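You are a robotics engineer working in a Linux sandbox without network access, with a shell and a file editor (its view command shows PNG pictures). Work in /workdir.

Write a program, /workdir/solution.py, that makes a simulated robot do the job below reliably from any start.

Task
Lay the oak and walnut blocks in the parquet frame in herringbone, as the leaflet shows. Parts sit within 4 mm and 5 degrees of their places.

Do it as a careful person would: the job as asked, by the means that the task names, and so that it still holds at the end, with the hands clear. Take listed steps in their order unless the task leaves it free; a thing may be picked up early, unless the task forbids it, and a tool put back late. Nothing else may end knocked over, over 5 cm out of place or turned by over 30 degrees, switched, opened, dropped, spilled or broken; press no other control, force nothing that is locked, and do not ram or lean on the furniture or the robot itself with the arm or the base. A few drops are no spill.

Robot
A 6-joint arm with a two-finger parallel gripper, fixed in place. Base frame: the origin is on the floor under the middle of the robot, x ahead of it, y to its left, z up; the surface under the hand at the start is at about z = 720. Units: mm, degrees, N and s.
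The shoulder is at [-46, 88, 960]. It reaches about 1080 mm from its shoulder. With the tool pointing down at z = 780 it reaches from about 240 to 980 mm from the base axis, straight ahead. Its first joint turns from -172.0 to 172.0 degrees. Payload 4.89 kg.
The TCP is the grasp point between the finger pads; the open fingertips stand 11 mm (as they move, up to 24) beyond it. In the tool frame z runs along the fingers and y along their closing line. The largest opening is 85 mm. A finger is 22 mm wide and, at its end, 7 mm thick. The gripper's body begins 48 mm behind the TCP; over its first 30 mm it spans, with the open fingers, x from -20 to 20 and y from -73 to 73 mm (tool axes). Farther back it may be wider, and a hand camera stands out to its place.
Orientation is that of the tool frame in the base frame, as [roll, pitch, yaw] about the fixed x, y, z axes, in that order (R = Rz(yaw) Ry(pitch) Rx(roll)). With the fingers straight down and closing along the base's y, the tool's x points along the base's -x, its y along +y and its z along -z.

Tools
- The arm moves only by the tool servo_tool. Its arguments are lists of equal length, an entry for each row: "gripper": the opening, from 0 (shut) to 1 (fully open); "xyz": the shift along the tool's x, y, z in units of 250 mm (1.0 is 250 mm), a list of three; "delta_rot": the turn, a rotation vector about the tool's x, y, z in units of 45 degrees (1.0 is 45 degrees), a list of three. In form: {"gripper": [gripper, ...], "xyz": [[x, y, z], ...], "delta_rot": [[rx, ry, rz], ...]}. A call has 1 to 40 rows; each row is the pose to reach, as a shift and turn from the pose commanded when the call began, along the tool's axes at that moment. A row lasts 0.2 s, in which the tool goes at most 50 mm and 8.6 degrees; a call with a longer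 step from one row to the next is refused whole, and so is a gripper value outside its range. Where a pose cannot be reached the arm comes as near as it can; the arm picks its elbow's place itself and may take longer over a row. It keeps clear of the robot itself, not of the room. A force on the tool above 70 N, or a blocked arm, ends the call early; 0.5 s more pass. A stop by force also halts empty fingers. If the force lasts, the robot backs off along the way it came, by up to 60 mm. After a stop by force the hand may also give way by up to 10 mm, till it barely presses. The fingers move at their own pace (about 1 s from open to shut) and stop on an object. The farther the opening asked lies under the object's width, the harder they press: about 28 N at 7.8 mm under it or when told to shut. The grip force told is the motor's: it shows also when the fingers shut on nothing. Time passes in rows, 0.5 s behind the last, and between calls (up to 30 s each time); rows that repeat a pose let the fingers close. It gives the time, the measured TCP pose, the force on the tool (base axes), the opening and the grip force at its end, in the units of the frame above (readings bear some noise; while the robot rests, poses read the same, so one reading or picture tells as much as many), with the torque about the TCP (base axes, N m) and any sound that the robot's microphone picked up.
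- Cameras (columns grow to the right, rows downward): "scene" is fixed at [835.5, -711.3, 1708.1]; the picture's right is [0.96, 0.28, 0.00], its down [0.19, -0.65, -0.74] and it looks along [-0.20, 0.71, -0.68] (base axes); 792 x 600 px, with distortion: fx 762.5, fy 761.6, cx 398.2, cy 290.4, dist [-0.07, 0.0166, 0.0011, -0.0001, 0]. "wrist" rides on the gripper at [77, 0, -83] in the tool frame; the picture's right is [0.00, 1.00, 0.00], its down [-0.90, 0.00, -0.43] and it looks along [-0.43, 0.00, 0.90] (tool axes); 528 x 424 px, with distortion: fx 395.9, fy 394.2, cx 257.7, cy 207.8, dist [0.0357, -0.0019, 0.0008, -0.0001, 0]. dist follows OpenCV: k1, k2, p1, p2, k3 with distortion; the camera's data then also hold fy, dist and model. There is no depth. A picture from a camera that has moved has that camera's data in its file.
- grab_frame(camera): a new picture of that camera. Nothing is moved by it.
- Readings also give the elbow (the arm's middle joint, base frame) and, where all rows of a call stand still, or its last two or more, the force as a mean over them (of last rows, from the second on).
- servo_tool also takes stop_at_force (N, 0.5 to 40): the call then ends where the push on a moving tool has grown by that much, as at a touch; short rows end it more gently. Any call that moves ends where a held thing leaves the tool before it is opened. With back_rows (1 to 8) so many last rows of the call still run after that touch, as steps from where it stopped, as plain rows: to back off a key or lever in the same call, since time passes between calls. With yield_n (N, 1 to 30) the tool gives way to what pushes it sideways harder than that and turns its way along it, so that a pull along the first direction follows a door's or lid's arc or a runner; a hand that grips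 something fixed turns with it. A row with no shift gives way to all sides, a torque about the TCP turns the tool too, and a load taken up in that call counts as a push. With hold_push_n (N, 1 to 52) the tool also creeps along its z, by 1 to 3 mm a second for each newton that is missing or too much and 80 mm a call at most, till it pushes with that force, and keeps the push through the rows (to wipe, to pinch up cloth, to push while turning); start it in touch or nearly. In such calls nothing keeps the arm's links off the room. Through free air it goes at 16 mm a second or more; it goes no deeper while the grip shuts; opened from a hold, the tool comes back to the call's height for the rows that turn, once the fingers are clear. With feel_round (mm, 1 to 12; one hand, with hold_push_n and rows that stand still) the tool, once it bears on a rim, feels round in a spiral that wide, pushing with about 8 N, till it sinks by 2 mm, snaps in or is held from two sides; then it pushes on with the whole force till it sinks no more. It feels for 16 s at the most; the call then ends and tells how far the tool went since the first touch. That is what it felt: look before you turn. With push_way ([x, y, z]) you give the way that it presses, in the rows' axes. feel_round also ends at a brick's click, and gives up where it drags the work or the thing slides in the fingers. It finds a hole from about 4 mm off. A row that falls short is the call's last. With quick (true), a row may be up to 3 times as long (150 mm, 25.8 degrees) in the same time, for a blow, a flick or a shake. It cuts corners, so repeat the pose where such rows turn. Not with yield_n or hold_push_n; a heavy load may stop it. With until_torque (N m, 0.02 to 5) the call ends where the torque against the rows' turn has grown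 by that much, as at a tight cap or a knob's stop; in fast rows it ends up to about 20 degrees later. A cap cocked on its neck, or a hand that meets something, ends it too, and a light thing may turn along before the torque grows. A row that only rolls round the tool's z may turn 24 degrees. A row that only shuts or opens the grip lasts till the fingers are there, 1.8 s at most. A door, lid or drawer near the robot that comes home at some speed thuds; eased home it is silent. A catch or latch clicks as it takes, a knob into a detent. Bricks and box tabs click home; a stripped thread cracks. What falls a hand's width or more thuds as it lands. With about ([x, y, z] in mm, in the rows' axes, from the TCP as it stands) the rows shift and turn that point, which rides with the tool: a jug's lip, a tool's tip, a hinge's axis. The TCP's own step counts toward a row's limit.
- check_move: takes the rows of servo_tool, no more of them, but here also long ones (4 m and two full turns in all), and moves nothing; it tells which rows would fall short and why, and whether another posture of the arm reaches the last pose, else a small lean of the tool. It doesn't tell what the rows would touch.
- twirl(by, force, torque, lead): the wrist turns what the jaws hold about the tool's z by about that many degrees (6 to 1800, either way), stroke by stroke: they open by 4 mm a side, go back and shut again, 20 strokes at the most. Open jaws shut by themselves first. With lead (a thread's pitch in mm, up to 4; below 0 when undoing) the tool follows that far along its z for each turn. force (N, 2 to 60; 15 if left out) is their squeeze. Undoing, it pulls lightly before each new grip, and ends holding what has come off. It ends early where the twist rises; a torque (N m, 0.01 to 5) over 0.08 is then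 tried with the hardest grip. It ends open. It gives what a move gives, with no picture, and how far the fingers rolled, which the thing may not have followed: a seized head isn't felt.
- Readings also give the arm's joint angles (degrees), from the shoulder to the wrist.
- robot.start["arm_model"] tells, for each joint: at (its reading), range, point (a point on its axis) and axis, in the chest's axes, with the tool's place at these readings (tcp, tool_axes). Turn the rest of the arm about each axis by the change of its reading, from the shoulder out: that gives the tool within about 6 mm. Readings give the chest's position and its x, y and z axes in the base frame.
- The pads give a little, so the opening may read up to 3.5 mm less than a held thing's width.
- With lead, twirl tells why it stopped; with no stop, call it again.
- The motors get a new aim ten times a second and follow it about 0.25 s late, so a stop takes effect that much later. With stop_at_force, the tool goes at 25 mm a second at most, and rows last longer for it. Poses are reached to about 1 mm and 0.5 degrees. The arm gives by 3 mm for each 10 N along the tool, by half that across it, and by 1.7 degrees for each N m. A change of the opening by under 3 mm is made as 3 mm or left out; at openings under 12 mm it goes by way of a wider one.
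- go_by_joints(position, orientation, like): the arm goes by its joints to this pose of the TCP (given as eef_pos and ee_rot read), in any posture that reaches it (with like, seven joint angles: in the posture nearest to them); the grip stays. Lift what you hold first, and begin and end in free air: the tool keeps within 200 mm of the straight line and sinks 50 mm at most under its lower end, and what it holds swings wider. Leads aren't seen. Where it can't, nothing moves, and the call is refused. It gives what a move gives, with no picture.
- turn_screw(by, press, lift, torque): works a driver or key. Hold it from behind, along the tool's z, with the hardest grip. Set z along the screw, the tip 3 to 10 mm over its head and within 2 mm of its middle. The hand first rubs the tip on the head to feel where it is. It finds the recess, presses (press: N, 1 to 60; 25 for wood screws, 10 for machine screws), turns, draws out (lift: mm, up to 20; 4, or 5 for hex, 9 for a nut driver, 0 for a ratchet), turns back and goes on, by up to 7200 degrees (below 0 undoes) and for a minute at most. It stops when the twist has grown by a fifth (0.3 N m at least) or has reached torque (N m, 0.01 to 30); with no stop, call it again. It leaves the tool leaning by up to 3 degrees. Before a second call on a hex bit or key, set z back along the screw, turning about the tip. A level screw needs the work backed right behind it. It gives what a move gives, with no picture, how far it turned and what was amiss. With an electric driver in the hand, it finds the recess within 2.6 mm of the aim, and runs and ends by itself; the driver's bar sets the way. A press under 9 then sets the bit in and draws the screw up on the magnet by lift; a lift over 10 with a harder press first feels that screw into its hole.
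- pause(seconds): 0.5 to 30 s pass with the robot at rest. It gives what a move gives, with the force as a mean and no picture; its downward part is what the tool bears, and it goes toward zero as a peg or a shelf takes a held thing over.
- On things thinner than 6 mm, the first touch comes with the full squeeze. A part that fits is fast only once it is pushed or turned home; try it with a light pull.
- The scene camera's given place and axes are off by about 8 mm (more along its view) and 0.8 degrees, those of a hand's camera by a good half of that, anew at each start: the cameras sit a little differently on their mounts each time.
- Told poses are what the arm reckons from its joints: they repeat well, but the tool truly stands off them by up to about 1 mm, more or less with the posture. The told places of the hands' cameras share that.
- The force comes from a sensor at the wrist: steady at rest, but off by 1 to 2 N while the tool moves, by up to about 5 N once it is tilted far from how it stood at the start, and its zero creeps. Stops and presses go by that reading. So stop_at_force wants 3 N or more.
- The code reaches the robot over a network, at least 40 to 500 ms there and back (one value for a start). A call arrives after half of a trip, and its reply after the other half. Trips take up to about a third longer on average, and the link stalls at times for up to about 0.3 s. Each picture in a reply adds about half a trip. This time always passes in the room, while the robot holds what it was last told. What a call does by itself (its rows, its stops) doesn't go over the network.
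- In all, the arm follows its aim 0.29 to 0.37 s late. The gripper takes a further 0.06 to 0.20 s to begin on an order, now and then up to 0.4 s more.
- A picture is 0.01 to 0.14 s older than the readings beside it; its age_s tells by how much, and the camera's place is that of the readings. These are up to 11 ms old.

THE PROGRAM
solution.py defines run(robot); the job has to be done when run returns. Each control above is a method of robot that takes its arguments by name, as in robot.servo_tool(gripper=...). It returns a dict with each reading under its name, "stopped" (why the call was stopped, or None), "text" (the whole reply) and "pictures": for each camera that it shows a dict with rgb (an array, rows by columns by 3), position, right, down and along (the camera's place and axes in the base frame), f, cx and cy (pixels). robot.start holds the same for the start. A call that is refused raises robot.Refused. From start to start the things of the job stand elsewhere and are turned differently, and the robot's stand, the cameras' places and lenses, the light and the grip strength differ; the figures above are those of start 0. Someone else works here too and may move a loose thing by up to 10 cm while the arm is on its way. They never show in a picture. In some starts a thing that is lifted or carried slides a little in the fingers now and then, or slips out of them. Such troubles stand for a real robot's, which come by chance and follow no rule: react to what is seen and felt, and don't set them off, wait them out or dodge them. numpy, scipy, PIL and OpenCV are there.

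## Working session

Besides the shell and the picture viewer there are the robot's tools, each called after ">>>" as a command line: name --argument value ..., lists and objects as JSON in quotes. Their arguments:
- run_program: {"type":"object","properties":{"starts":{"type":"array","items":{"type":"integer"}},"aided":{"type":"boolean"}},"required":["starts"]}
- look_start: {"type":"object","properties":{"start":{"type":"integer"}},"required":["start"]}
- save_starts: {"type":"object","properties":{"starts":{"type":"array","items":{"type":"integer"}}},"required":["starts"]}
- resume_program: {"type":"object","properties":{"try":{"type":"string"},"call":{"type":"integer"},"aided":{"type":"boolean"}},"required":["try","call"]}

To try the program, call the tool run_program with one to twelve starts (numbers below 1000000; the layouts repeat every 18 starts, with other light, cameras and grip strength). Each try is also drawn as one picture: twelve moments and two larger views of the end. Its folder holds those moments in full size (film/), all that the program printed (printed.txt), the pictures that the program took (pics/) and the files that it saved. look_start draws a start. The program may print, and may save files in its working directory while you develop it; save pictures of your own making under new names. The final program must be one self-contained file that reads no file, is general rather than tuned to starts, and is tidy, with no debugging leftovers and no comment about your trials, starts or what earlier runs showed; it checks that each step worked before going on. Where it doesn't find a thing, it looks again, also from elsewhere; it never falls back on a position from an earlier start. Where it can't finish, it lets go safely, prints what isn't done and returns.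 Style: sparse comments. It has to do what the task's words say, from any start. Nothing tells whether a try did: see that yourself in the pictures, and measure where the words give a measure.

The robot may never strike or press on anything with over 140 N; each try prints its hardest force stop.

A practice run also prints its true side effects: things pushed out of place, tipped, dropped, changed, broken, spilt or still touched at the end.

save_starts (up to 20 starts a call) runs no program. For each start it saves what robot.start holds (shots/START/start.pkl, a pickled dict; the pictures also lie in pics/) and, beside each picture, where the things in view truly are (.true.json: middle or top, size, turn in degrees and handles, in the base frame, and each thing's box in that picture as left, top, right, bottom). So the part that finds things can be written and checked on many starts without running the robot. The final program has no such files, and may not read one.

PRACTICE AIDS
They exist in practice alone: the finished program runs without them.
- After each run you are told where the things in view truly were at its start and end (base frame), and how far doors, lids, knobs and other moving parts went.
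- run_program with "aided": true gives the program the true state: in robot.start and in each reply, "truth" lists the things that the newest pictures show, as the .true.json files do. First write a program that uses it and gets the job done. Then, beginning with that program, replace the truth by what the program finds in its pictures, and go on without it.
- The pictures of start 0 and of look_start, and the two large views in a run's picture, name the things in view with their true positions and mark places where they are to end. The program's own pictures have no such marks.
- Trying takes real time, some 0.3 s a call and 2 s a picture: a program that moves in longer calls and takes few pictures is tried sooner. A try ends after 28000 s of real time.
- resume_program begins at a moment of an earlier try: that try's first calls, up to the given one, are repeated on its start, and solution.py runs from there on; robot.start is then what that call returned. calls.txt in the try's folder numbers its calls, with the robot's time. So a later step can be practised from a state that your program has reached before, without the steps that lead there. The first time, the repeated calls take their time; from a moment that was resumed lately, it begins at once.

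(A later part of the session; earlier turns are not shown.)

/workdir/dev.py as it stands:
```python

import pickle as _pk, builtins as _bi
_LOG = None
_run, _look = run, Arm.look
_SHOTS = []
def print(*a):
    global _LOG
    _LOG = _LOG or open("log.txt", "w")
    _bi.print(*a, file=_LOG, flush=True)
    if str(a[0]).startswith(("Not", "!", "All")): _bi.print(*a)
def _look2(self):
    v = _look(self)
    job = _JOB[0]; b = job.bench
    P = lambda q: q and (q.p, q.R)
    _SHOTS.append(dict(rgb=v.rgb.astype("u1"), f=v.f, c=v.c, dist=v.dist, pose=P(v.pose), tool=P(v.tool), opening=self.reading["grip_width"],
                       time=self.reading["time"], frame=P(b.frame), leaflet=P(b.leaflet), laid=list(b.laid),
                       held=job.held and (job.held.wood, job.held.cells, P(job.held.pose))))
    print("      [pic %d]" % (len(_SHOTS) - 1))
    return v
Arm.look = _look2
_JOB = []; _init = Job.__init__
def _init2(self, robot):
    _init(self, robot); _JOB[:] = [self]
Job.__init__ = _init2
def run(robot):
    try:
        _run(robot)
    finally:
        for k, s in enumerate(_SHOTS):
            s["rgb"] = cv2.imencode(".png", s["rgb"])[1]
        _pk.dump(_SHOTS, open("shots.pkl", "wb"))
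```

```bash
cd /workdir && ls && cat mk.sh && cat p1_geom.py p2_view.py
```

```text
S.py
base.py
collect.py
dev.py
ds.py
fit0.py
lib0.py
mk.sh
p1_geom.py
p2_view.py
p3_find.py
p4_arm.py
p5_job.py
pics
runs
shots
solution.py
start0
t1.py
t2.py
t3.py
t4.py
v
cd /workdir; cat p1_geom.py p2_view.py p3_find.py p4_arm.py p5_job.py > S.py
if [ "$1" = final ]; then grep -v '# DEV$' S.py > solution.py; else cat S.py dev.py > solution.py; fi
python3 -c "import solution"
"""Lays the oak and walnut blocks in the parquet frame, in the order of the leaflet."""
import copy

import cv2
import numpy as np
from scipy.spatial.transform import Rotation

UP = np.array([0.0, 0.0, 1.0])
TABLE = 720.0
CELL, THICK = 35.0, 20.0

# The frame, about the middle of its floor: x to the right, y away from the label.
INNER, OUTER, FRONT = 105.7, 119.4, 131.5
FLOOR, RIM = 20.0, 12.0
LABEL = (-45.2, 45.2, -127.5, -111.3)
LEAFLET_WIDTH, LEAFLET_HEIGHT, LEAFLET_SLOPE = 420.0, 305.0, 61.0

GRIP_DEPTH = 7.0    # shallow, so that the fingertips stay above the neighbouring blocks
GRIP_OPENING = 44.0
TOUCH_OPENING = 14.0

# wood, first column, first row (from the far left corner), length in cells
PATTERN = [
    ("oak", 0, 0, 2), ("oak", 0, 1, 1),
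    ("walnut", 1, 1, 3), ("walnut", 2, 0, 3),
    ("walnut", 0, 2, 3), ("walnut", 3, 0, 2),
    ("walnut", 4, 0, 1), ("oak", 5, 0, 1),
    ("oak", 4, 1, 2), ("oak", 3, 2, 3),
    ("oak", 2, 3, 3), ("oak", 1, 4, 3),
    ("oak", 0, 5, 3), ("walnut", 3, 5, 1),
    ("walnut", 4, 4, 2), ("walnut", 5, 3, 3),
]


# ---------------------------------------------------------------- geometry

def turn(axis, degrees):
    return Rotation.from_euler(axis, degrees, degrees=True).as_matrix()


def spin(vector):
    return Rotation.from_rotvec(vector, degrees=True).as_matrix()


def way(degrees):
    return np.array([np.cos(np.radians(degrees)), np.sin(np.radians(degrees)), 0.0])


def bearing(v):
    return float(np.degrees(np.arctan2(v[1], v[0])))


def wrap(degrees, period=360.0):
    return (degrees + period / 2) % period - period / 2


def flat(v):
    return float(np.hypot(v[0], v[1]))


def at_height(p, z):
    return np.array([p[0], p[1], z])


def tool_axes(heading, lean=0.0):
    """Fingers down, the camera looking toward the heading, the tips leaning that way."""
    return turn("z", heading) @ turn("y", -lean) @ np.diag([-1.0, 1.0, -1.0])


def tip_length(opening):
    """How far the fingertips stand beyond the TCP."""
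    return float(np.interp(opening, [0, 20, 35, 42, 50, 60, 85],
                           [24.2, 24.4, 23.4, 22.5, 21.3, 19.1, 11.5]))


def rectangle(x0, x1, y0, y1, z=0.0):
    return np.array([[x0, y0, z], [x1, y0, z], [x1, y1, z], [x0, y1, z]], float)


def box_corners(x0, x1, y0, y1, z0, z1):
    return np.vstack([rectangle(x0, x1, y0, y1, z0), rectangle(x0, x1, y0, y1, z1)])


def gap(a, b):
    """Room between two convex outlines seen from above; below zero where they overlap."""
    a, b = a[:, :2], b[:, :2]
    sides = np.vstack([np.roll(a, 1, 0) - a, np.roll(b, 1, 0) - b])
    sides = sides[np.hypot(*sides.T) > 1e-6]
    normals = sides[:, ::-1] * [1, -1] / np.hypot(*sides.T)[:, None]
    pa, pb = a @ normals.T, b @ normals.T
    return float(np.maximum(pa.min(0) - pb.max(0), pb.min(0) - pa.max(0)).max())


class Pose:
    def __init__(self, p, R):
        self.p, self.R = np.array(p, float), np.array(R, float)

    def __mul__(self, other):
        return Pose(self.p + self.R @ other.p, self.R @ other.R)

    def inverse(self):
        return Pose(-self.R.T @ self.p, self.R.T)

    def world(self, points):
        return np.asarray(points, float) @ self.R.T + self.p

    def local(self, points):
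        return (np.asarray(points, float) - self.p) @ self.R

    def nudged(self, d):
        """Shifted by d[:3] and turned by d[3:], in its own axes."""
        return self * Pose(d[:3], spin(d[3:]))

    @property
    def yaw(self):
        return bearing(self.R[:, 0])


def level(p, yaw):
    return Pose(p, turn("z", yaw))


def tool_pose(reading):
    return Pose(reading["eef_pos"], turn("xyz", reading["ee_rot"]))


def camera_pose(picture):
    u, _, vt = np.linalg.svd(np.array([picture[k] for k in ("right", "down", "along")]).T)
    return Pose(picture["position"], u @ vt)


# ---------------------------------------------------------------- pictures

class View:
    """A picture with its lens and place."""

    def __init__(self, picture, pose, tool=None, opening=None):
        self.rgb = np.asarray(picture["rgb"], np.float32)
        self.f = np.array([picture["f"], picture.get("fy", picture["f"])], float)
        self.c = np.array([picture["cx"], picture["cy"]], float)
        self.dist = np.array(picture.get("dist", np.zeros(5)), float)
        self.pose, self.tool = pose, tool
        self.free = np.zeros(self.rgb.shape[:2], np.float32)
        self.free[2:-2, 2:-2] = 1
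        if tool is not None:
            self.hide_fingers(opening)
        self.colour = self.table_relative_colour()

    def pixels(self, points):
        return self.project(self.pose.local(points))

    def project(self, q):
        depth = np.maximum(q[..., 2], 1.0)
        x, y = np.clip(q[..., 0] / depth, -1.4, 1.4), np.clip(q[..., 1] / depth, -1.4, 1.4)
        k1, k2, p1, p2, k3 = self.dist[:5]
        r = x * x + y * y
        s = 1 + r * (k1 + r * (k2 + r * k3))
        return np.stack([x * s + 2 * p1 * x * y + p2 * (r + 2 * x * x),
                         y * s + p1 * (r + 2 * y * y) + 2 * p2 * x * y], -1) * self.f + self.c

    def outline(self, points, grow=0):
        mask = np.zeros(self.free.shape, np.uint8)
        cv2.fillConvexPoly(mask, cv2.convexHull(self.pixels(points).round().astype(np.int32)), 1)
        if grow:
            mask = cv2.dilate(mask, np.ones((2 * grow + 1, 2 * grow + 1), np.uint8))
        return mask > 0

    def hide(self, points, grow=3):
        self.free[self.outline(points, grow)] = 0

    def without(self, things):
        """The same picture with these boxes left out."""
        view = copy.copy(self)
        view.free = self.free.copy()
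        for corners in things:
            view.hide(corners, 2)
        return view

    def hide_fingers(self, opening):
        tip, y = tip_length(opening), opening / 2
        for side in (-1, 1):
            pad = box_corners(-12, 12, side * y, side * (y + 8), tip - 40, tip + 1)
            back = box_corners(-9, 9, side * (y + 4), side * (y + 16), tip - 50, tip - 10)
            link = np.vstack([rectangle(-16, 16, side * (y + 2), side * (y + 24), tip - 42),
                              rectangle(-19, 19, side * 15, side * 75, -48)])
            for part in (pad, back, link):
                self.hide(self.tool.world(part))

    def table_relative_colour(self):
        """Logs of red over green and of green over blue, zero on the grey table."""
        logs = np.log(cv2.GaussianBlur(self.rgb, (0, 0), 1.0) + 12)
        colour = logs[..., :2] - logs[..., 1:]
        some = colour[::4, ::4][(self.free[::4, ::4] > 0) & (logs[::4, ::4, 1] > 3.9)]
        grey = some[np.abs(some).max(1) < 0.16]
        if len(grey) > 200:
            grey = grey[grey.sum(1) <= np.percentile(grey.sum(1), 60)]
            colour -= np.median(grey, 0)
        return colour

    def sample(self, image, pixels):
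        pixels = np.asarray(pixels, np.float32)
        pixels = pixels[None] if pixels.ndim == 2 else pixels
        return cv2.remap(image, pixels[..., 0], pixels[..., 1], cv2.INTER_LINEAR)

    def at(self, image, points):
        values = self.sample(image, self.pixels(points))
        return values[0] if np.ndim(points) == 2 else values

    def sees(self, points):
        return self.at(self.free, points) > 0.99

    def wood(self):
        """From 0 on the table to 1 on wood."""
        red, yellow = self.colour[..., 0], self.colour[..., 1]
        return np.clip((red + 0.15 * yellow - 0.05) / 0.12, 0, 1)


def grid(pose, half_x, half_y, step):
    x, y = np.meshgrid(np.arange(-half_x, half_x + step / 2, step),
                       np.arange(-half_y, half_y + step / 2, step))
    return pose.world(np.stack([x, y, np.zeros_like(x)], -1))


def spot_frame(view, around, reach):
    """The frame's rough pose: a wooden square in a dark border, with a label on one side."""
    step, half = 3.0, 135.0
    points = grid(level(around + RIM / 2 * UP, 0), reach + half * 1.5, reach + half * 1.5, step)
    free = view.at(view.free, points)
    light = np.log(view.at(view.rgb[..., 0].copy(), points) + 12)
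    warm = np.clip(view.at(view.colour, points).sum(-1) / 0.3, 0, 1)
    light = np.clip(light - cv2.blur(light * free, (61, 61)) / (cv2.blur(free, (61, 61)) + 1e-3), -0.5, 0.5)
    image = ((warm - 0.5 + light) * free).astype(np.float32)
    best = (-np.inf,)
    for yaw in np.arange(0, 90, 3.0):
        edge = np.abs(grid(level(np.zeros(3), -yaw), 171, 171, step)[..., :2]).max(-1)
        inside, near, rail = edge < INNER - 2, np.abs(edge - INNER + 9) < 7, np.abs(edge - INNER - 7) < 6
        kernel = (inside / inside.sum() + near / near.sum()) / 2 - rail / rail.sum()
        score = cv2.filter2D(image, -1, kernel.astype(np.float32), borderType=cv2.BORDER_CONSTANT)
        spot = np.unravel_index(score.argmax(), score.shape)
        if score[spot] > best[0]:
            best = (score[spot], at_height(points[spot], around[2]), yaw)
    score, middle, yaw = best
    plate = grid(level([0, (LABEL[2] + LABEL[3]) / 2, RIM], 0), 38, 6, 2.0)
    poses = [level(middle, yaw + 90 * k) for k in range(4)]
    yellow = [np.mean(view.at(view.colour, p.world(plate))[..., 1] * view.sees(p.world(plate))) for p in poses]
    order = np.argsort(yellow)
    return poses[order[-1]], float(score), float(yellow[order[-1]] - yellow[order[-2]])
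```

```bash
cd /workdir && cat p3_find.py
```

```text
def search(score, spread, count=3000):
    """The unknowns, within their spread about zero, that score best."""
    random = np.random.default_rng(0)
    spread = np.asarray(spread, float)
    tries = random.uniform(-1, 1, (count, len(spread))) * spread
    tries[:count // 3] /= 3
    for size in (0.1, 0.04, 0.015):
        best = tries[np.argsort(score(tries))[-20:]]
        tries = np.repeat(best, 25, 0)
        tries = np.vstack([best, tries + random.normal(size=tries.shape) * spread * size])
    scores = score(tries)
    return tries[scores.argmax()], float(scores.max())


def trace_edges(view, edges, place, x, offsets):
    """Contrast across the expected edges, and how each unknown shifts them in the picture."""
    pose, points, tangents, signs = place(x), [], [], []
    for a, b, sign in edges:
        ends = view.project(pose.world([a, b]))
        count = int(np.clip(np.linalg.norm(ends[1] - ends[0]) / 9, 2, 30))
        points += list(a + np.outer(0.06 + 0.88 * (np.arange(count) + 0.5) / count, b - a))
        tangents += [(b - a) / np.linalg.norm(b - a)] * count
        signs += [sign] * count
    points, signs = np.array(points), np.array(signs)
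    pixels = view.project(pose.world(points))
    along = view.project(pose.world(points + tangents)) - pixels
    along /= np.linalg.norm(along, axis=1)[:, None] + 1e-9
    across = along[:, ::-1] * [1, -1]
    shifts = np.array([((view.project(place(x + d).world(points)) - pixels) * across).sum(1) / 0.01
                       for d in np.eye(len(x)) * 0.01]).T
    comb = pixels[:, None] + np.r_[offsets[0] - 1, offsets[0] - 0.5, offsets, offsets[-1] + 0.5,
                                   offsets[-1] + 1][None, :, None] * across[:, None]
    profile = np.mean([view.sample(view.rgb, comb + k * along[:, None]) for k in range(-3, 4)], 0)
    step = (profile[:, 4:] - profile[:, :-4]) / (profile.mean((1, 2))[:, None, None] + 40)
    grey = step.mean(2)
    tint = np.linalg.norm(step - grey[..., None], axis=2)
    contrast = np.where(signs[:, None] > 0, np.maximum(step[..., :2].mean(2), 0), np.hypot(grey, 1.3 * tint))
    free = view.sample(view.free, comb[:, 2:-2]) > 0.99
    seen = free[:, np.abs(offsets) <= 2].all(1)
    return (contrast * free)[seen], shifts[seen]


def fit_edges(sights, spread, reach):
    """Lays known edges on pictures.

    A sight is (view, edges, place): place(x) is the thing's pose in the camera for unknowns x.
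    Gives x, the share of the edges that is found there, and how sure each unknown is.
    """
    spread = np.asarray(spread, float)
    x = np.zeros(len(spread))
    for radius in (reach, 4, 3):
        offsets = np.arange(-radius, radius + 0.1, 0.5)
        contrast, shifts = map(np.vstack, zip(*(trace_edges(*s, x, offsets) for s in sights)))
        rows = np.arange(len(contrast))
        if len(rows) < 6:
            return x, 0.0, spread
        if radius > 4:
            strength = cv2.GaussianBlur(contrast / (contrast + 0.1), (7, 1), 1.5)
            strength = np.pad(strength, ((0, 0), (1, 1)), constant_values=np.median(strength))

            def score(tries):
                column = np.clip(np.rint(2 * (tries @ shifts.T + radius)) + 1, 0, len(offsets) + 1)
                return strength[rows, column.astype(int)].mean(1) - 0.01 * ((tries / spread) ** 2).mean(1)

            x = search(score, spread)[0]
            continue
        peak = np.clip((contrast * np.exp(-(offsets / radius) ** 2)).argmax(1), 1, len(offsets) - 2)
        low, top, high = (contrast[rows, peak + k] for k in (-1, 0, 1))
        found = offsets[peak] + np.clip(0.25 * (high - low) / np.maximum(2 * top - low - high, 1e-4), -0.6, 0.6)
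        clear = np.clip((top - 0.025) / 0.06, 0, 1)
        d = np.zeros(len(x))
        for scale in (2.0, 1.0, 0.7, 0.7):
            weight = clear / (1 + ((found - shifts @ d) / scale) ** 2)
            normal = shifts.T @ (shifts * weight[:, None]) + np.diag(spread ** -2)
            d = np.linalg.solve(normal, shifts.T @ (weight * found) - x / spread ** 2)
        x = x + d
    share = float(np.mean((np.abs(found - shifts @ d) < 1.3) * clear))
    return x, share, np.sqrt(np.diag(np.linalg.inv(normal)))


def frame_edges(frame, eye):
    """The frame's edges that stand out when seen from there; 1 marks dark to light going inward."""
    eye, edges = frame.local(eye), []
    floor = rectangle(-INNER, INNER, -INNER, INNER)
    outer = rectangle(-OUTER, OUTER, -FRONT, OUTER, RIM)
    label = rectangle(*LABEL, RIM + 0.7)
    for k in range(4):
        inward = way(90 * k + 90)
        lift = 0 if (eye - floor[k]) @ inward > 0 else (RIM - 0.5) * UP
        edges.append((floor[k] + lift, floor[(k + 1) % 4] + lift, 1))
        edges.append((label[k], label[(k + 1) % 4], 1))
        if (eye - outer[k]) @ inward > 0:
            edges.append((outer[k], outer[(k + 1) % 4], 0))
    return edges


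def slid(pose, x):
    return pose.nudged([x[0], x[1], 0, 0, 0, x[2]])


def fit_frame(views, frame, spread=(3, 3, 1)):
    sights = [(v, frame_edges(frame, v.pose.p), lambda x, v=v: v.pose.inverse() * slid(frame, x))
              for v in views]
    x, share, doubt = fit_edges(sights, spread, 12)
    return slid(frame, x), share, doubt


def calibrate(views, frame, mount):
    """The frame's pose and the camera's true mount, from views with the hand turned different ways."""
    rough = [spot_frame(v, frame.p, 60)[0] for v in views]
    system = np.vstack([np.c_[np.eye(2), -v.tool.R[:2, :2]] for v in views])
    x = np.linalg.lstsq(system, np.concatenate([r.p[:2] for r in rough]), rcond=None)[0]
    frame = level([x[0], x[1], frame.p[2]], frame.yaw + np.median([wrap(r.yaw - frame.yaw, 90) for r in rough]))
    mount = Pose(mount.p + [x[2], x[3], 0], mount.R)
    for spread, reach in (([4, 4, 7, 0.8, 0.8, 0.8, 3, 3, 2], 14), ([2, 2, 2, 0.4, 0.4, 0.4, 1, 1, 0.4], 5)):
        sights = [(v, frame_edges(frame, (v.tool * mount).p),
                   lambda x, v=v: (v.tool * mount.nudged(x[:6])).inverse() * slid(frame, x[6:]))
                  for v in views]
        x, share, _ = fit_edges(sights, spread, reach)
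        frame, mount = slid(frame, x[6:]), mount.nudged(x[:6])
    return frame, mount, share


class Block:
    """A block's own x runs along its length, its z through its thickness."""

    def __init__(self, wood, cells, pose, share=0.0):
        self.wood, self.cells, self.pose, self.share = wood, cells, pose, share
        self.half = np.array([cells * CELL, CELL, THICK]) / 2

    def __repr__(self):
        return f"{('square', 'short', 'long')[self.cells - 1]} {self.wood} block"

    def corners(self, margin=0.0):
        x, y, z = self.half + margin
        return self.pose.world(box_corners(-x, x, -y, y, -z, z))

    def footprint(self):
        return cv2.convexHull(self.corners()[:, :2].astype(np.float32))[:, 0].astype(float)

    def edges(self, eye):
        eye, edges = self.pose.local(eye), []
        half = self.half - 0.2
        for axis in range(3):
            i, j = (axis + 1) % 3, (axis + 2) % 3
            for si, sj in ((1, 1), (1, -1), (-1, 1), (-1, -1)):
                if max(si * eye[i] - half[i], sj * eye[j] - half[j]) > 0.08 * np.linalg.norm(eye):
                    a = np.zeros(3)
                    a[i], a[j] = si * half[i], sj * half[j]
                    edges.append((a - np.eye(3)[axis] * half, a + np.eye(3)[axis] * half, 0))
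        return edges

    def fitted(self, views, spread, reach):
        """The block as its edges show it; spread is how far each of its six freedoms may be off."""
        spread = np.maximum(spread, 1e-3)
        sights = [(v, self.edges(v.pose.p), lambda x, v=v: v.pose.inverse() * self.pose.nudged(x))
                  for v in views]
        x, share, _ = fit_edges(sights, spread, reach)
        return Block(self.wood, self.cells, self.pose.nudged(x), share)

    def in_view(self, view):
        return float(view.sees(self.corners()).mean())

    def shown(self, view):
        """How clearly the weakest edge of the block's face shows."""
        face = rectangle(-self.half[0], self.half[0], -self.half[1], self.half[1], self.half[2])
        place, weakest = view.pose.inverse() * self.pose, 1.0
        for k in range(4):
            contrast, _ = trace_edges(view, [(face[k - 1], face[k], 0)], lambda x: place, np.zeros(1),
                                      np.arange(-2, 2.1, 0.5))
            weakest = min(weakest, float(np.median(contrast.max(1))) if len(contrast) > 1 else 0.0)
        return weakest

    def tone(self, view):
        """The colour of the block's face, as in View.colour."""
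        face = grid(self.pose, self.half[0] - 5, self.half[1] - 5, 4.0).reshape(-1, 3)
        return np.median(view.at(view.colour, face), 0)


def wood_of(tone):
    return "oak" if tone[1] > 0.9 * tone[0] else "walnut"


def find_blocks(view, table):
    """The blocks that lie flat on the table and are wholly in view."""
    wood, step = view.wood(), 1.5
    middle = view.pose.p + view.pose.R[:, 2] * (table - view.pose.p[2]) / view.pose.R[2, 2]
    size = min(450.0, 1.3 * (view.pose.p[2] - table))
    points = grid(level(middle, 0), size, size, step)
    # Only where a block stands is there wood in the picture at every height.
    solid = np.min([view.at(wood, points + z * UP) for z in (2, 10, 19)], 0)
    solid *= view.at(view.free, points + 19 * UP)
    mask = cv2.morphologyEx((solid > 0.5).astype(np.uint8), cv2.MORPH_OPEN, np.ones((5, 5), np.uint8))
    blocks = []
    for contour in cv2.findContours(mask, cv2.RETR_EXTERNAL, cv2.CHAIN_APPROX_NONE)[0]:
        (u, v), (length, width), yaw = cv2.minAreaRect(contour)
        if length < width:
            length, width, yaw = width, length, yaw + 90
        if cv2.contourArea(contour) * step ** 2 < 500 or width * step > 60 or length * step > 135:
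            continue
        pose = level(points[0, 0] + [u * step, v * step, THICK / 2], yaw)
        cells = int(np.clip(round(length * step / CELL - 0.1), 1, 3))
        block = Block(None, cells, pose).fitted([view], [5, 5, 0, 0, 0, 24 / cells], 14)
        block.wood = wood_of(block.tone(view))
        if block.share > 0.6 and block.shown(view) > 0.05:
            blocks.append(block)
    return blocks


def border_strength(views, frame, inside, outside, tries):
    """How much the pictures differ between pairs of points, for each x, y, yaw of the pairs."""
    c, s = np.cos(np.radians(tries[:, 2:])), np.sin(np.radians(tries[:, 2:]))
    total, count = 0.0, 0.0
    for view in views:
        light = np.log(cv2.GaussianBlur(view.rgb.mean(2), (0, 0), 1.2) + 10)
        pair = [view.pixels(frame.world(np.stack([tries[:, :1] + c * q[:, 0] - s * q[:, 1],
                                                  tries[:, 1:2] + s * q[:, 0] + c * q[:, 1],
                                                  0 * c + q[:, 2]], -1))) for q in (inside, outside)]
        seen = (view.sample(view.free, pair[0]) > 0.99) & (view.sample(view.free, pair[1]) > 0.99)
        change = view.sample(light, pair[0]) - view.sample(light, pair[1])
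        total = total + np.clip(change, -0.1, 0.3) * seen
        count = count + seen
    return (total / (count + 0.3)).mean(1)


def find_leaflet(views, frame):
    """The middle of the leaflet's lower edge, which stands behind the frame."""
    half, rise = LEAFLET_WIDTH / 2, turn("x", LEAFLET_SLOPE)

    def border(m):
        return np.array([[x, m, 0] for x in np.linspace(15 - half, half - 15, 20)]
                        + [[side * (half - m), y, 0] for side in (-1, 1) for y in range(10, 130, 15)]) @ rise.T

    expected = np.array([0, 250, 0])
    x, strength = search(lambda tries: border_strength(
        views, frame, border(4) - FLOOR * UP, border(-4) - FLOOR * UP, tries + expected), [160, 120, 28], 12000)
    return slid(frame, x + expected).nudged([0, 0, -FLOOR, 0, 0, 0]), strength


def find_wall(views, frame):
    """The table's left end, where a light wall begins; its x points over the table."""
    line = np.array([[0, y, -FLOOR] for y in range(-160, 300, 20)], float)
    expected = np.array([-560, 0, 0])
    x, strength = search(lambda tries: border_strength(
        views, frame, line - [8, 0, 0], line + [8, 0, 0], tries + expected), [220, 0.01, 20])
    return slid(frame, x + expected), strength
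```

```bash
cd /workdir && cat p4_arm.py dev.py
```

```text
# ---------------------------------------------------------------- the arm

class Trouble(Exception):
    """A step did not work."""


class Dropped(Trouble):
    """The block left the fingers."""


class Arm:
    def __init__(self, robot):
        self.robot, self.reading = robot, robot.start
        self.aim = self.tool
        self.opening = min(85.0, robot.start["grip_width"])
        self.mount = self.tool.inverse() * camera_pose(robot.start["pictures"]["wrist"])
        self.carrying = False
        model = robot.start["arm_model"]
        joints = np.array(model["point"], float) + robot.start["chest position"]
        tcp = np.array(model["tcp"], float) + robot.start["chest position"]
        across, outward = np.array(model["axis"][1]), np.array(model["axis"][5])
        links = np.diff(joints[[1, 3, 4]], axis=0)
        self.hub = joints[0]
        self.span = np.linalg.norm(links - np.outer(links @ across, across), axis=1).sum()
        self.offset = (joints[6] - self.hub) @ across
        self.wrist = abs((joints[6] - joints[4]) @ outward)
        self.hand = np.linalg.norm(np.cross(tcp - joints[5], outward))

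    @property
    def tool(self):
        return tool_pose(self.reading)

    @property
    def heading(self):
        return bearing(self.aim.R[:, 1]) - 90

    @property
    def lean(self):
        return float(np.degrees(np.arcsin(self.aim.R[:, 2] @ way(self.heading))))

    @property
    def force(self):
        return np.array(self.reading.get("mean force") or self.reading["ft_force"], float)

    def azimuth(self, p):
        """The heading of the arm's own plane when it reaches for p."""
        d = np.asarray(p) - self.hub
        return bearing(d) - np.degrees(np.arcsin(min(1.0, self.offset / flat(d))))

    def reaches(self, p, heading=None, lean=0.0):
        heading = self.azimuth(p) if heading is None else heading
        along = tool_axes(heading, lean)[:, 2]
        wrist = np.asarray(p) - self.hand * along
        azimuth = self.azimuth(wrist)
        across = way(azimuth + 90)
        out = np.cross(along, across)
        end = wrist - self.wrist * out / np.linalg.norm(out) - self.offset * across - self.hub
        return (np.linalg.norm(end) < self.span - 5 and flat(wrist - self.hub) > 290
                and abs(wrap(heading - azimuth)) < 160)

    def within_reach(self, p, lean=0.0):
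        """p, or the nearest point toward the robot that can be reached."""
        p = np.array(p, float)
        back = way(self.azimuth(p)) * (-4 if flat(p - self.hub) > 500 else 4)
        for _ in range(150):
            if self.reaches(p, None, lean):
                break
            p += back
        return p

    def send(self, poses, guard):
        back = self.aim.inverse()
        steps = [back * pose for pose in poses]
        options = {"stop_at_force": guard} if guard else {}
        self.reading = self.robot.servo_tool(
            gripper=[self.opening / 85] * len(steps),
            xyz=[(s.p / 250).tolist() for s in steps],
            delta_rot=[(Rotation.from_matrix(s.R).as_rotvec(degrees=True) / 45).tolist() for s in steps],
            **options)
        self.aim = self.tool if self.reading["stopped"] else poses[-1]
        if self.carrying and self.reading["grip_width"] < CELL - 6:
            self.carrying = False
            raise Dropped("the block slipped out")
        if self.reading["stopped"] and not guard:
            raise Trouble("the arm was stopped: " + self.reading["stopped"])
        return bool(self.reading["stopped"])

    def swing(self, a, b):
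        """How far the hand turns between two poses, by the way that the wrist allows."""
        first, last = (self.azimuth(p) + wrap(heading - self.azimuth(p)) for p, heading, _ in (a, b))
        return last - first

    def between(self, a, b, count):
        """Even steps from one (TCP, heading, lean) to another."""
        swing = self.swing(a, b)
        return [(a[0] + (b[0] - a[0]) * k, a[1] + swing * k, a[2] + (b[2] - a[2]) * k)
                for k in np.arange(1, count + 1) / count]

    def go(self, p, heading=None, lean=None, opening=None, step=36.0, guard=None, rest=1):
        """Moves in a straight line; with a guard, tells whether a touch ended the move."""
        start = (self.aim.p, self.heading, self.lean)
        goal = (np.array(p, float), start[1] if heading is None else heading, start[2] if lean is None else lean)
        self.opening = self.opening if opening is None else opening
        swing = np.hypot(self.swing(start, goal), goal[2] - start[2])
        count = max(1, int(np.ceil(max(np.linalg.norm(goal[0] - start[0]) / step, swing / 8))))
        poses = [Pose(q, tool_axes(h, a)) for q, h, a in self.between(start, goal, count)]
        poses += poses[-1:] * rest
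        size = 40 if swing < 160 else 18
        for k in range(0, len(poses), size):
            if self.send(poses[k:k + size], guard):
                return True
        return False

    def trust_reading(self):
        """In free air, draws the reckoned aim toward where the tool is told to be."""
        miss = self.aim.inverse() * self.tool
        self.aim = self.aim.nudged(np.r_[miss.p, Rotation.from_matrix(miss.R).as_rotvec(degrees=True)] / 2)

    def fingers(self, opening):
        change = abs(max(opening, CELL if opening == 0 else 0) - self.reading["grip_width"])
        self.go(self.aim.p, opening=opening, rest=3 + int(change / 20))

    def look(self):
        picture = self.robot.grab_frame(camera="wrist")["pictures"]["wrist"]
        return View(picture, self.tool * self.mount, self.tool, self.reading["grip_width"])

    def look_from_afar(self):
        picture = self.robot.grab_frame(camera="scene")["pictures"]["scene"]
        return View(picture, camera_pose(picture))


import pickle as _pk, builtins as _bi
_LOG = None
_run, _look = run, Arm.look
_SHOTS = []
def print(*a):
    global _LOG
    _LOG = _LOG or open("log.txt", "w")
    _bi.print(*a, file=_LOG, flush=True)
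    if str(a[0]).startswith(("Not", "!", "All")): _bi.print(*a)
def _look2(self):
    v = _look(self)
    job = _JOB[0]; b = job.bench
    P = lambda q: q and (q.p, q.R)
    _SHOTS.append(dict(rgb=v.rgb.astype("u1"), f=v.f, c=v.c, dist=v.dist, pose=P(v.pose), tool=P(v.tool), opening=self.reading["grip_width"],
                       time=self.reading["time"], frame=P(b.frame), leaflet=P(b.leaflet), laid=list(b.laid),
                       held=job.held and (job.held.wood, job.held.cells, P(job.held.pose))))
    print("      [pic %d]" % (len(_SHOTS) - 1))
    return v
Arm.look = _look2
_JOB = []; _init = Job.__init__
def _init2(self, robot):
    _init(self, robot); _JOB[:] = [self]
Job.__init__ = _init2
def run(robot):
    try:
        _run(robot)
    finally:
        for k, s in enumerate(_SHOTS):
            s["rgb"] = cv2.imencode(".png", s["rgb"])[1]
        _pk.dump(_SHOTS, open("shots.pkl", "wb"))
```

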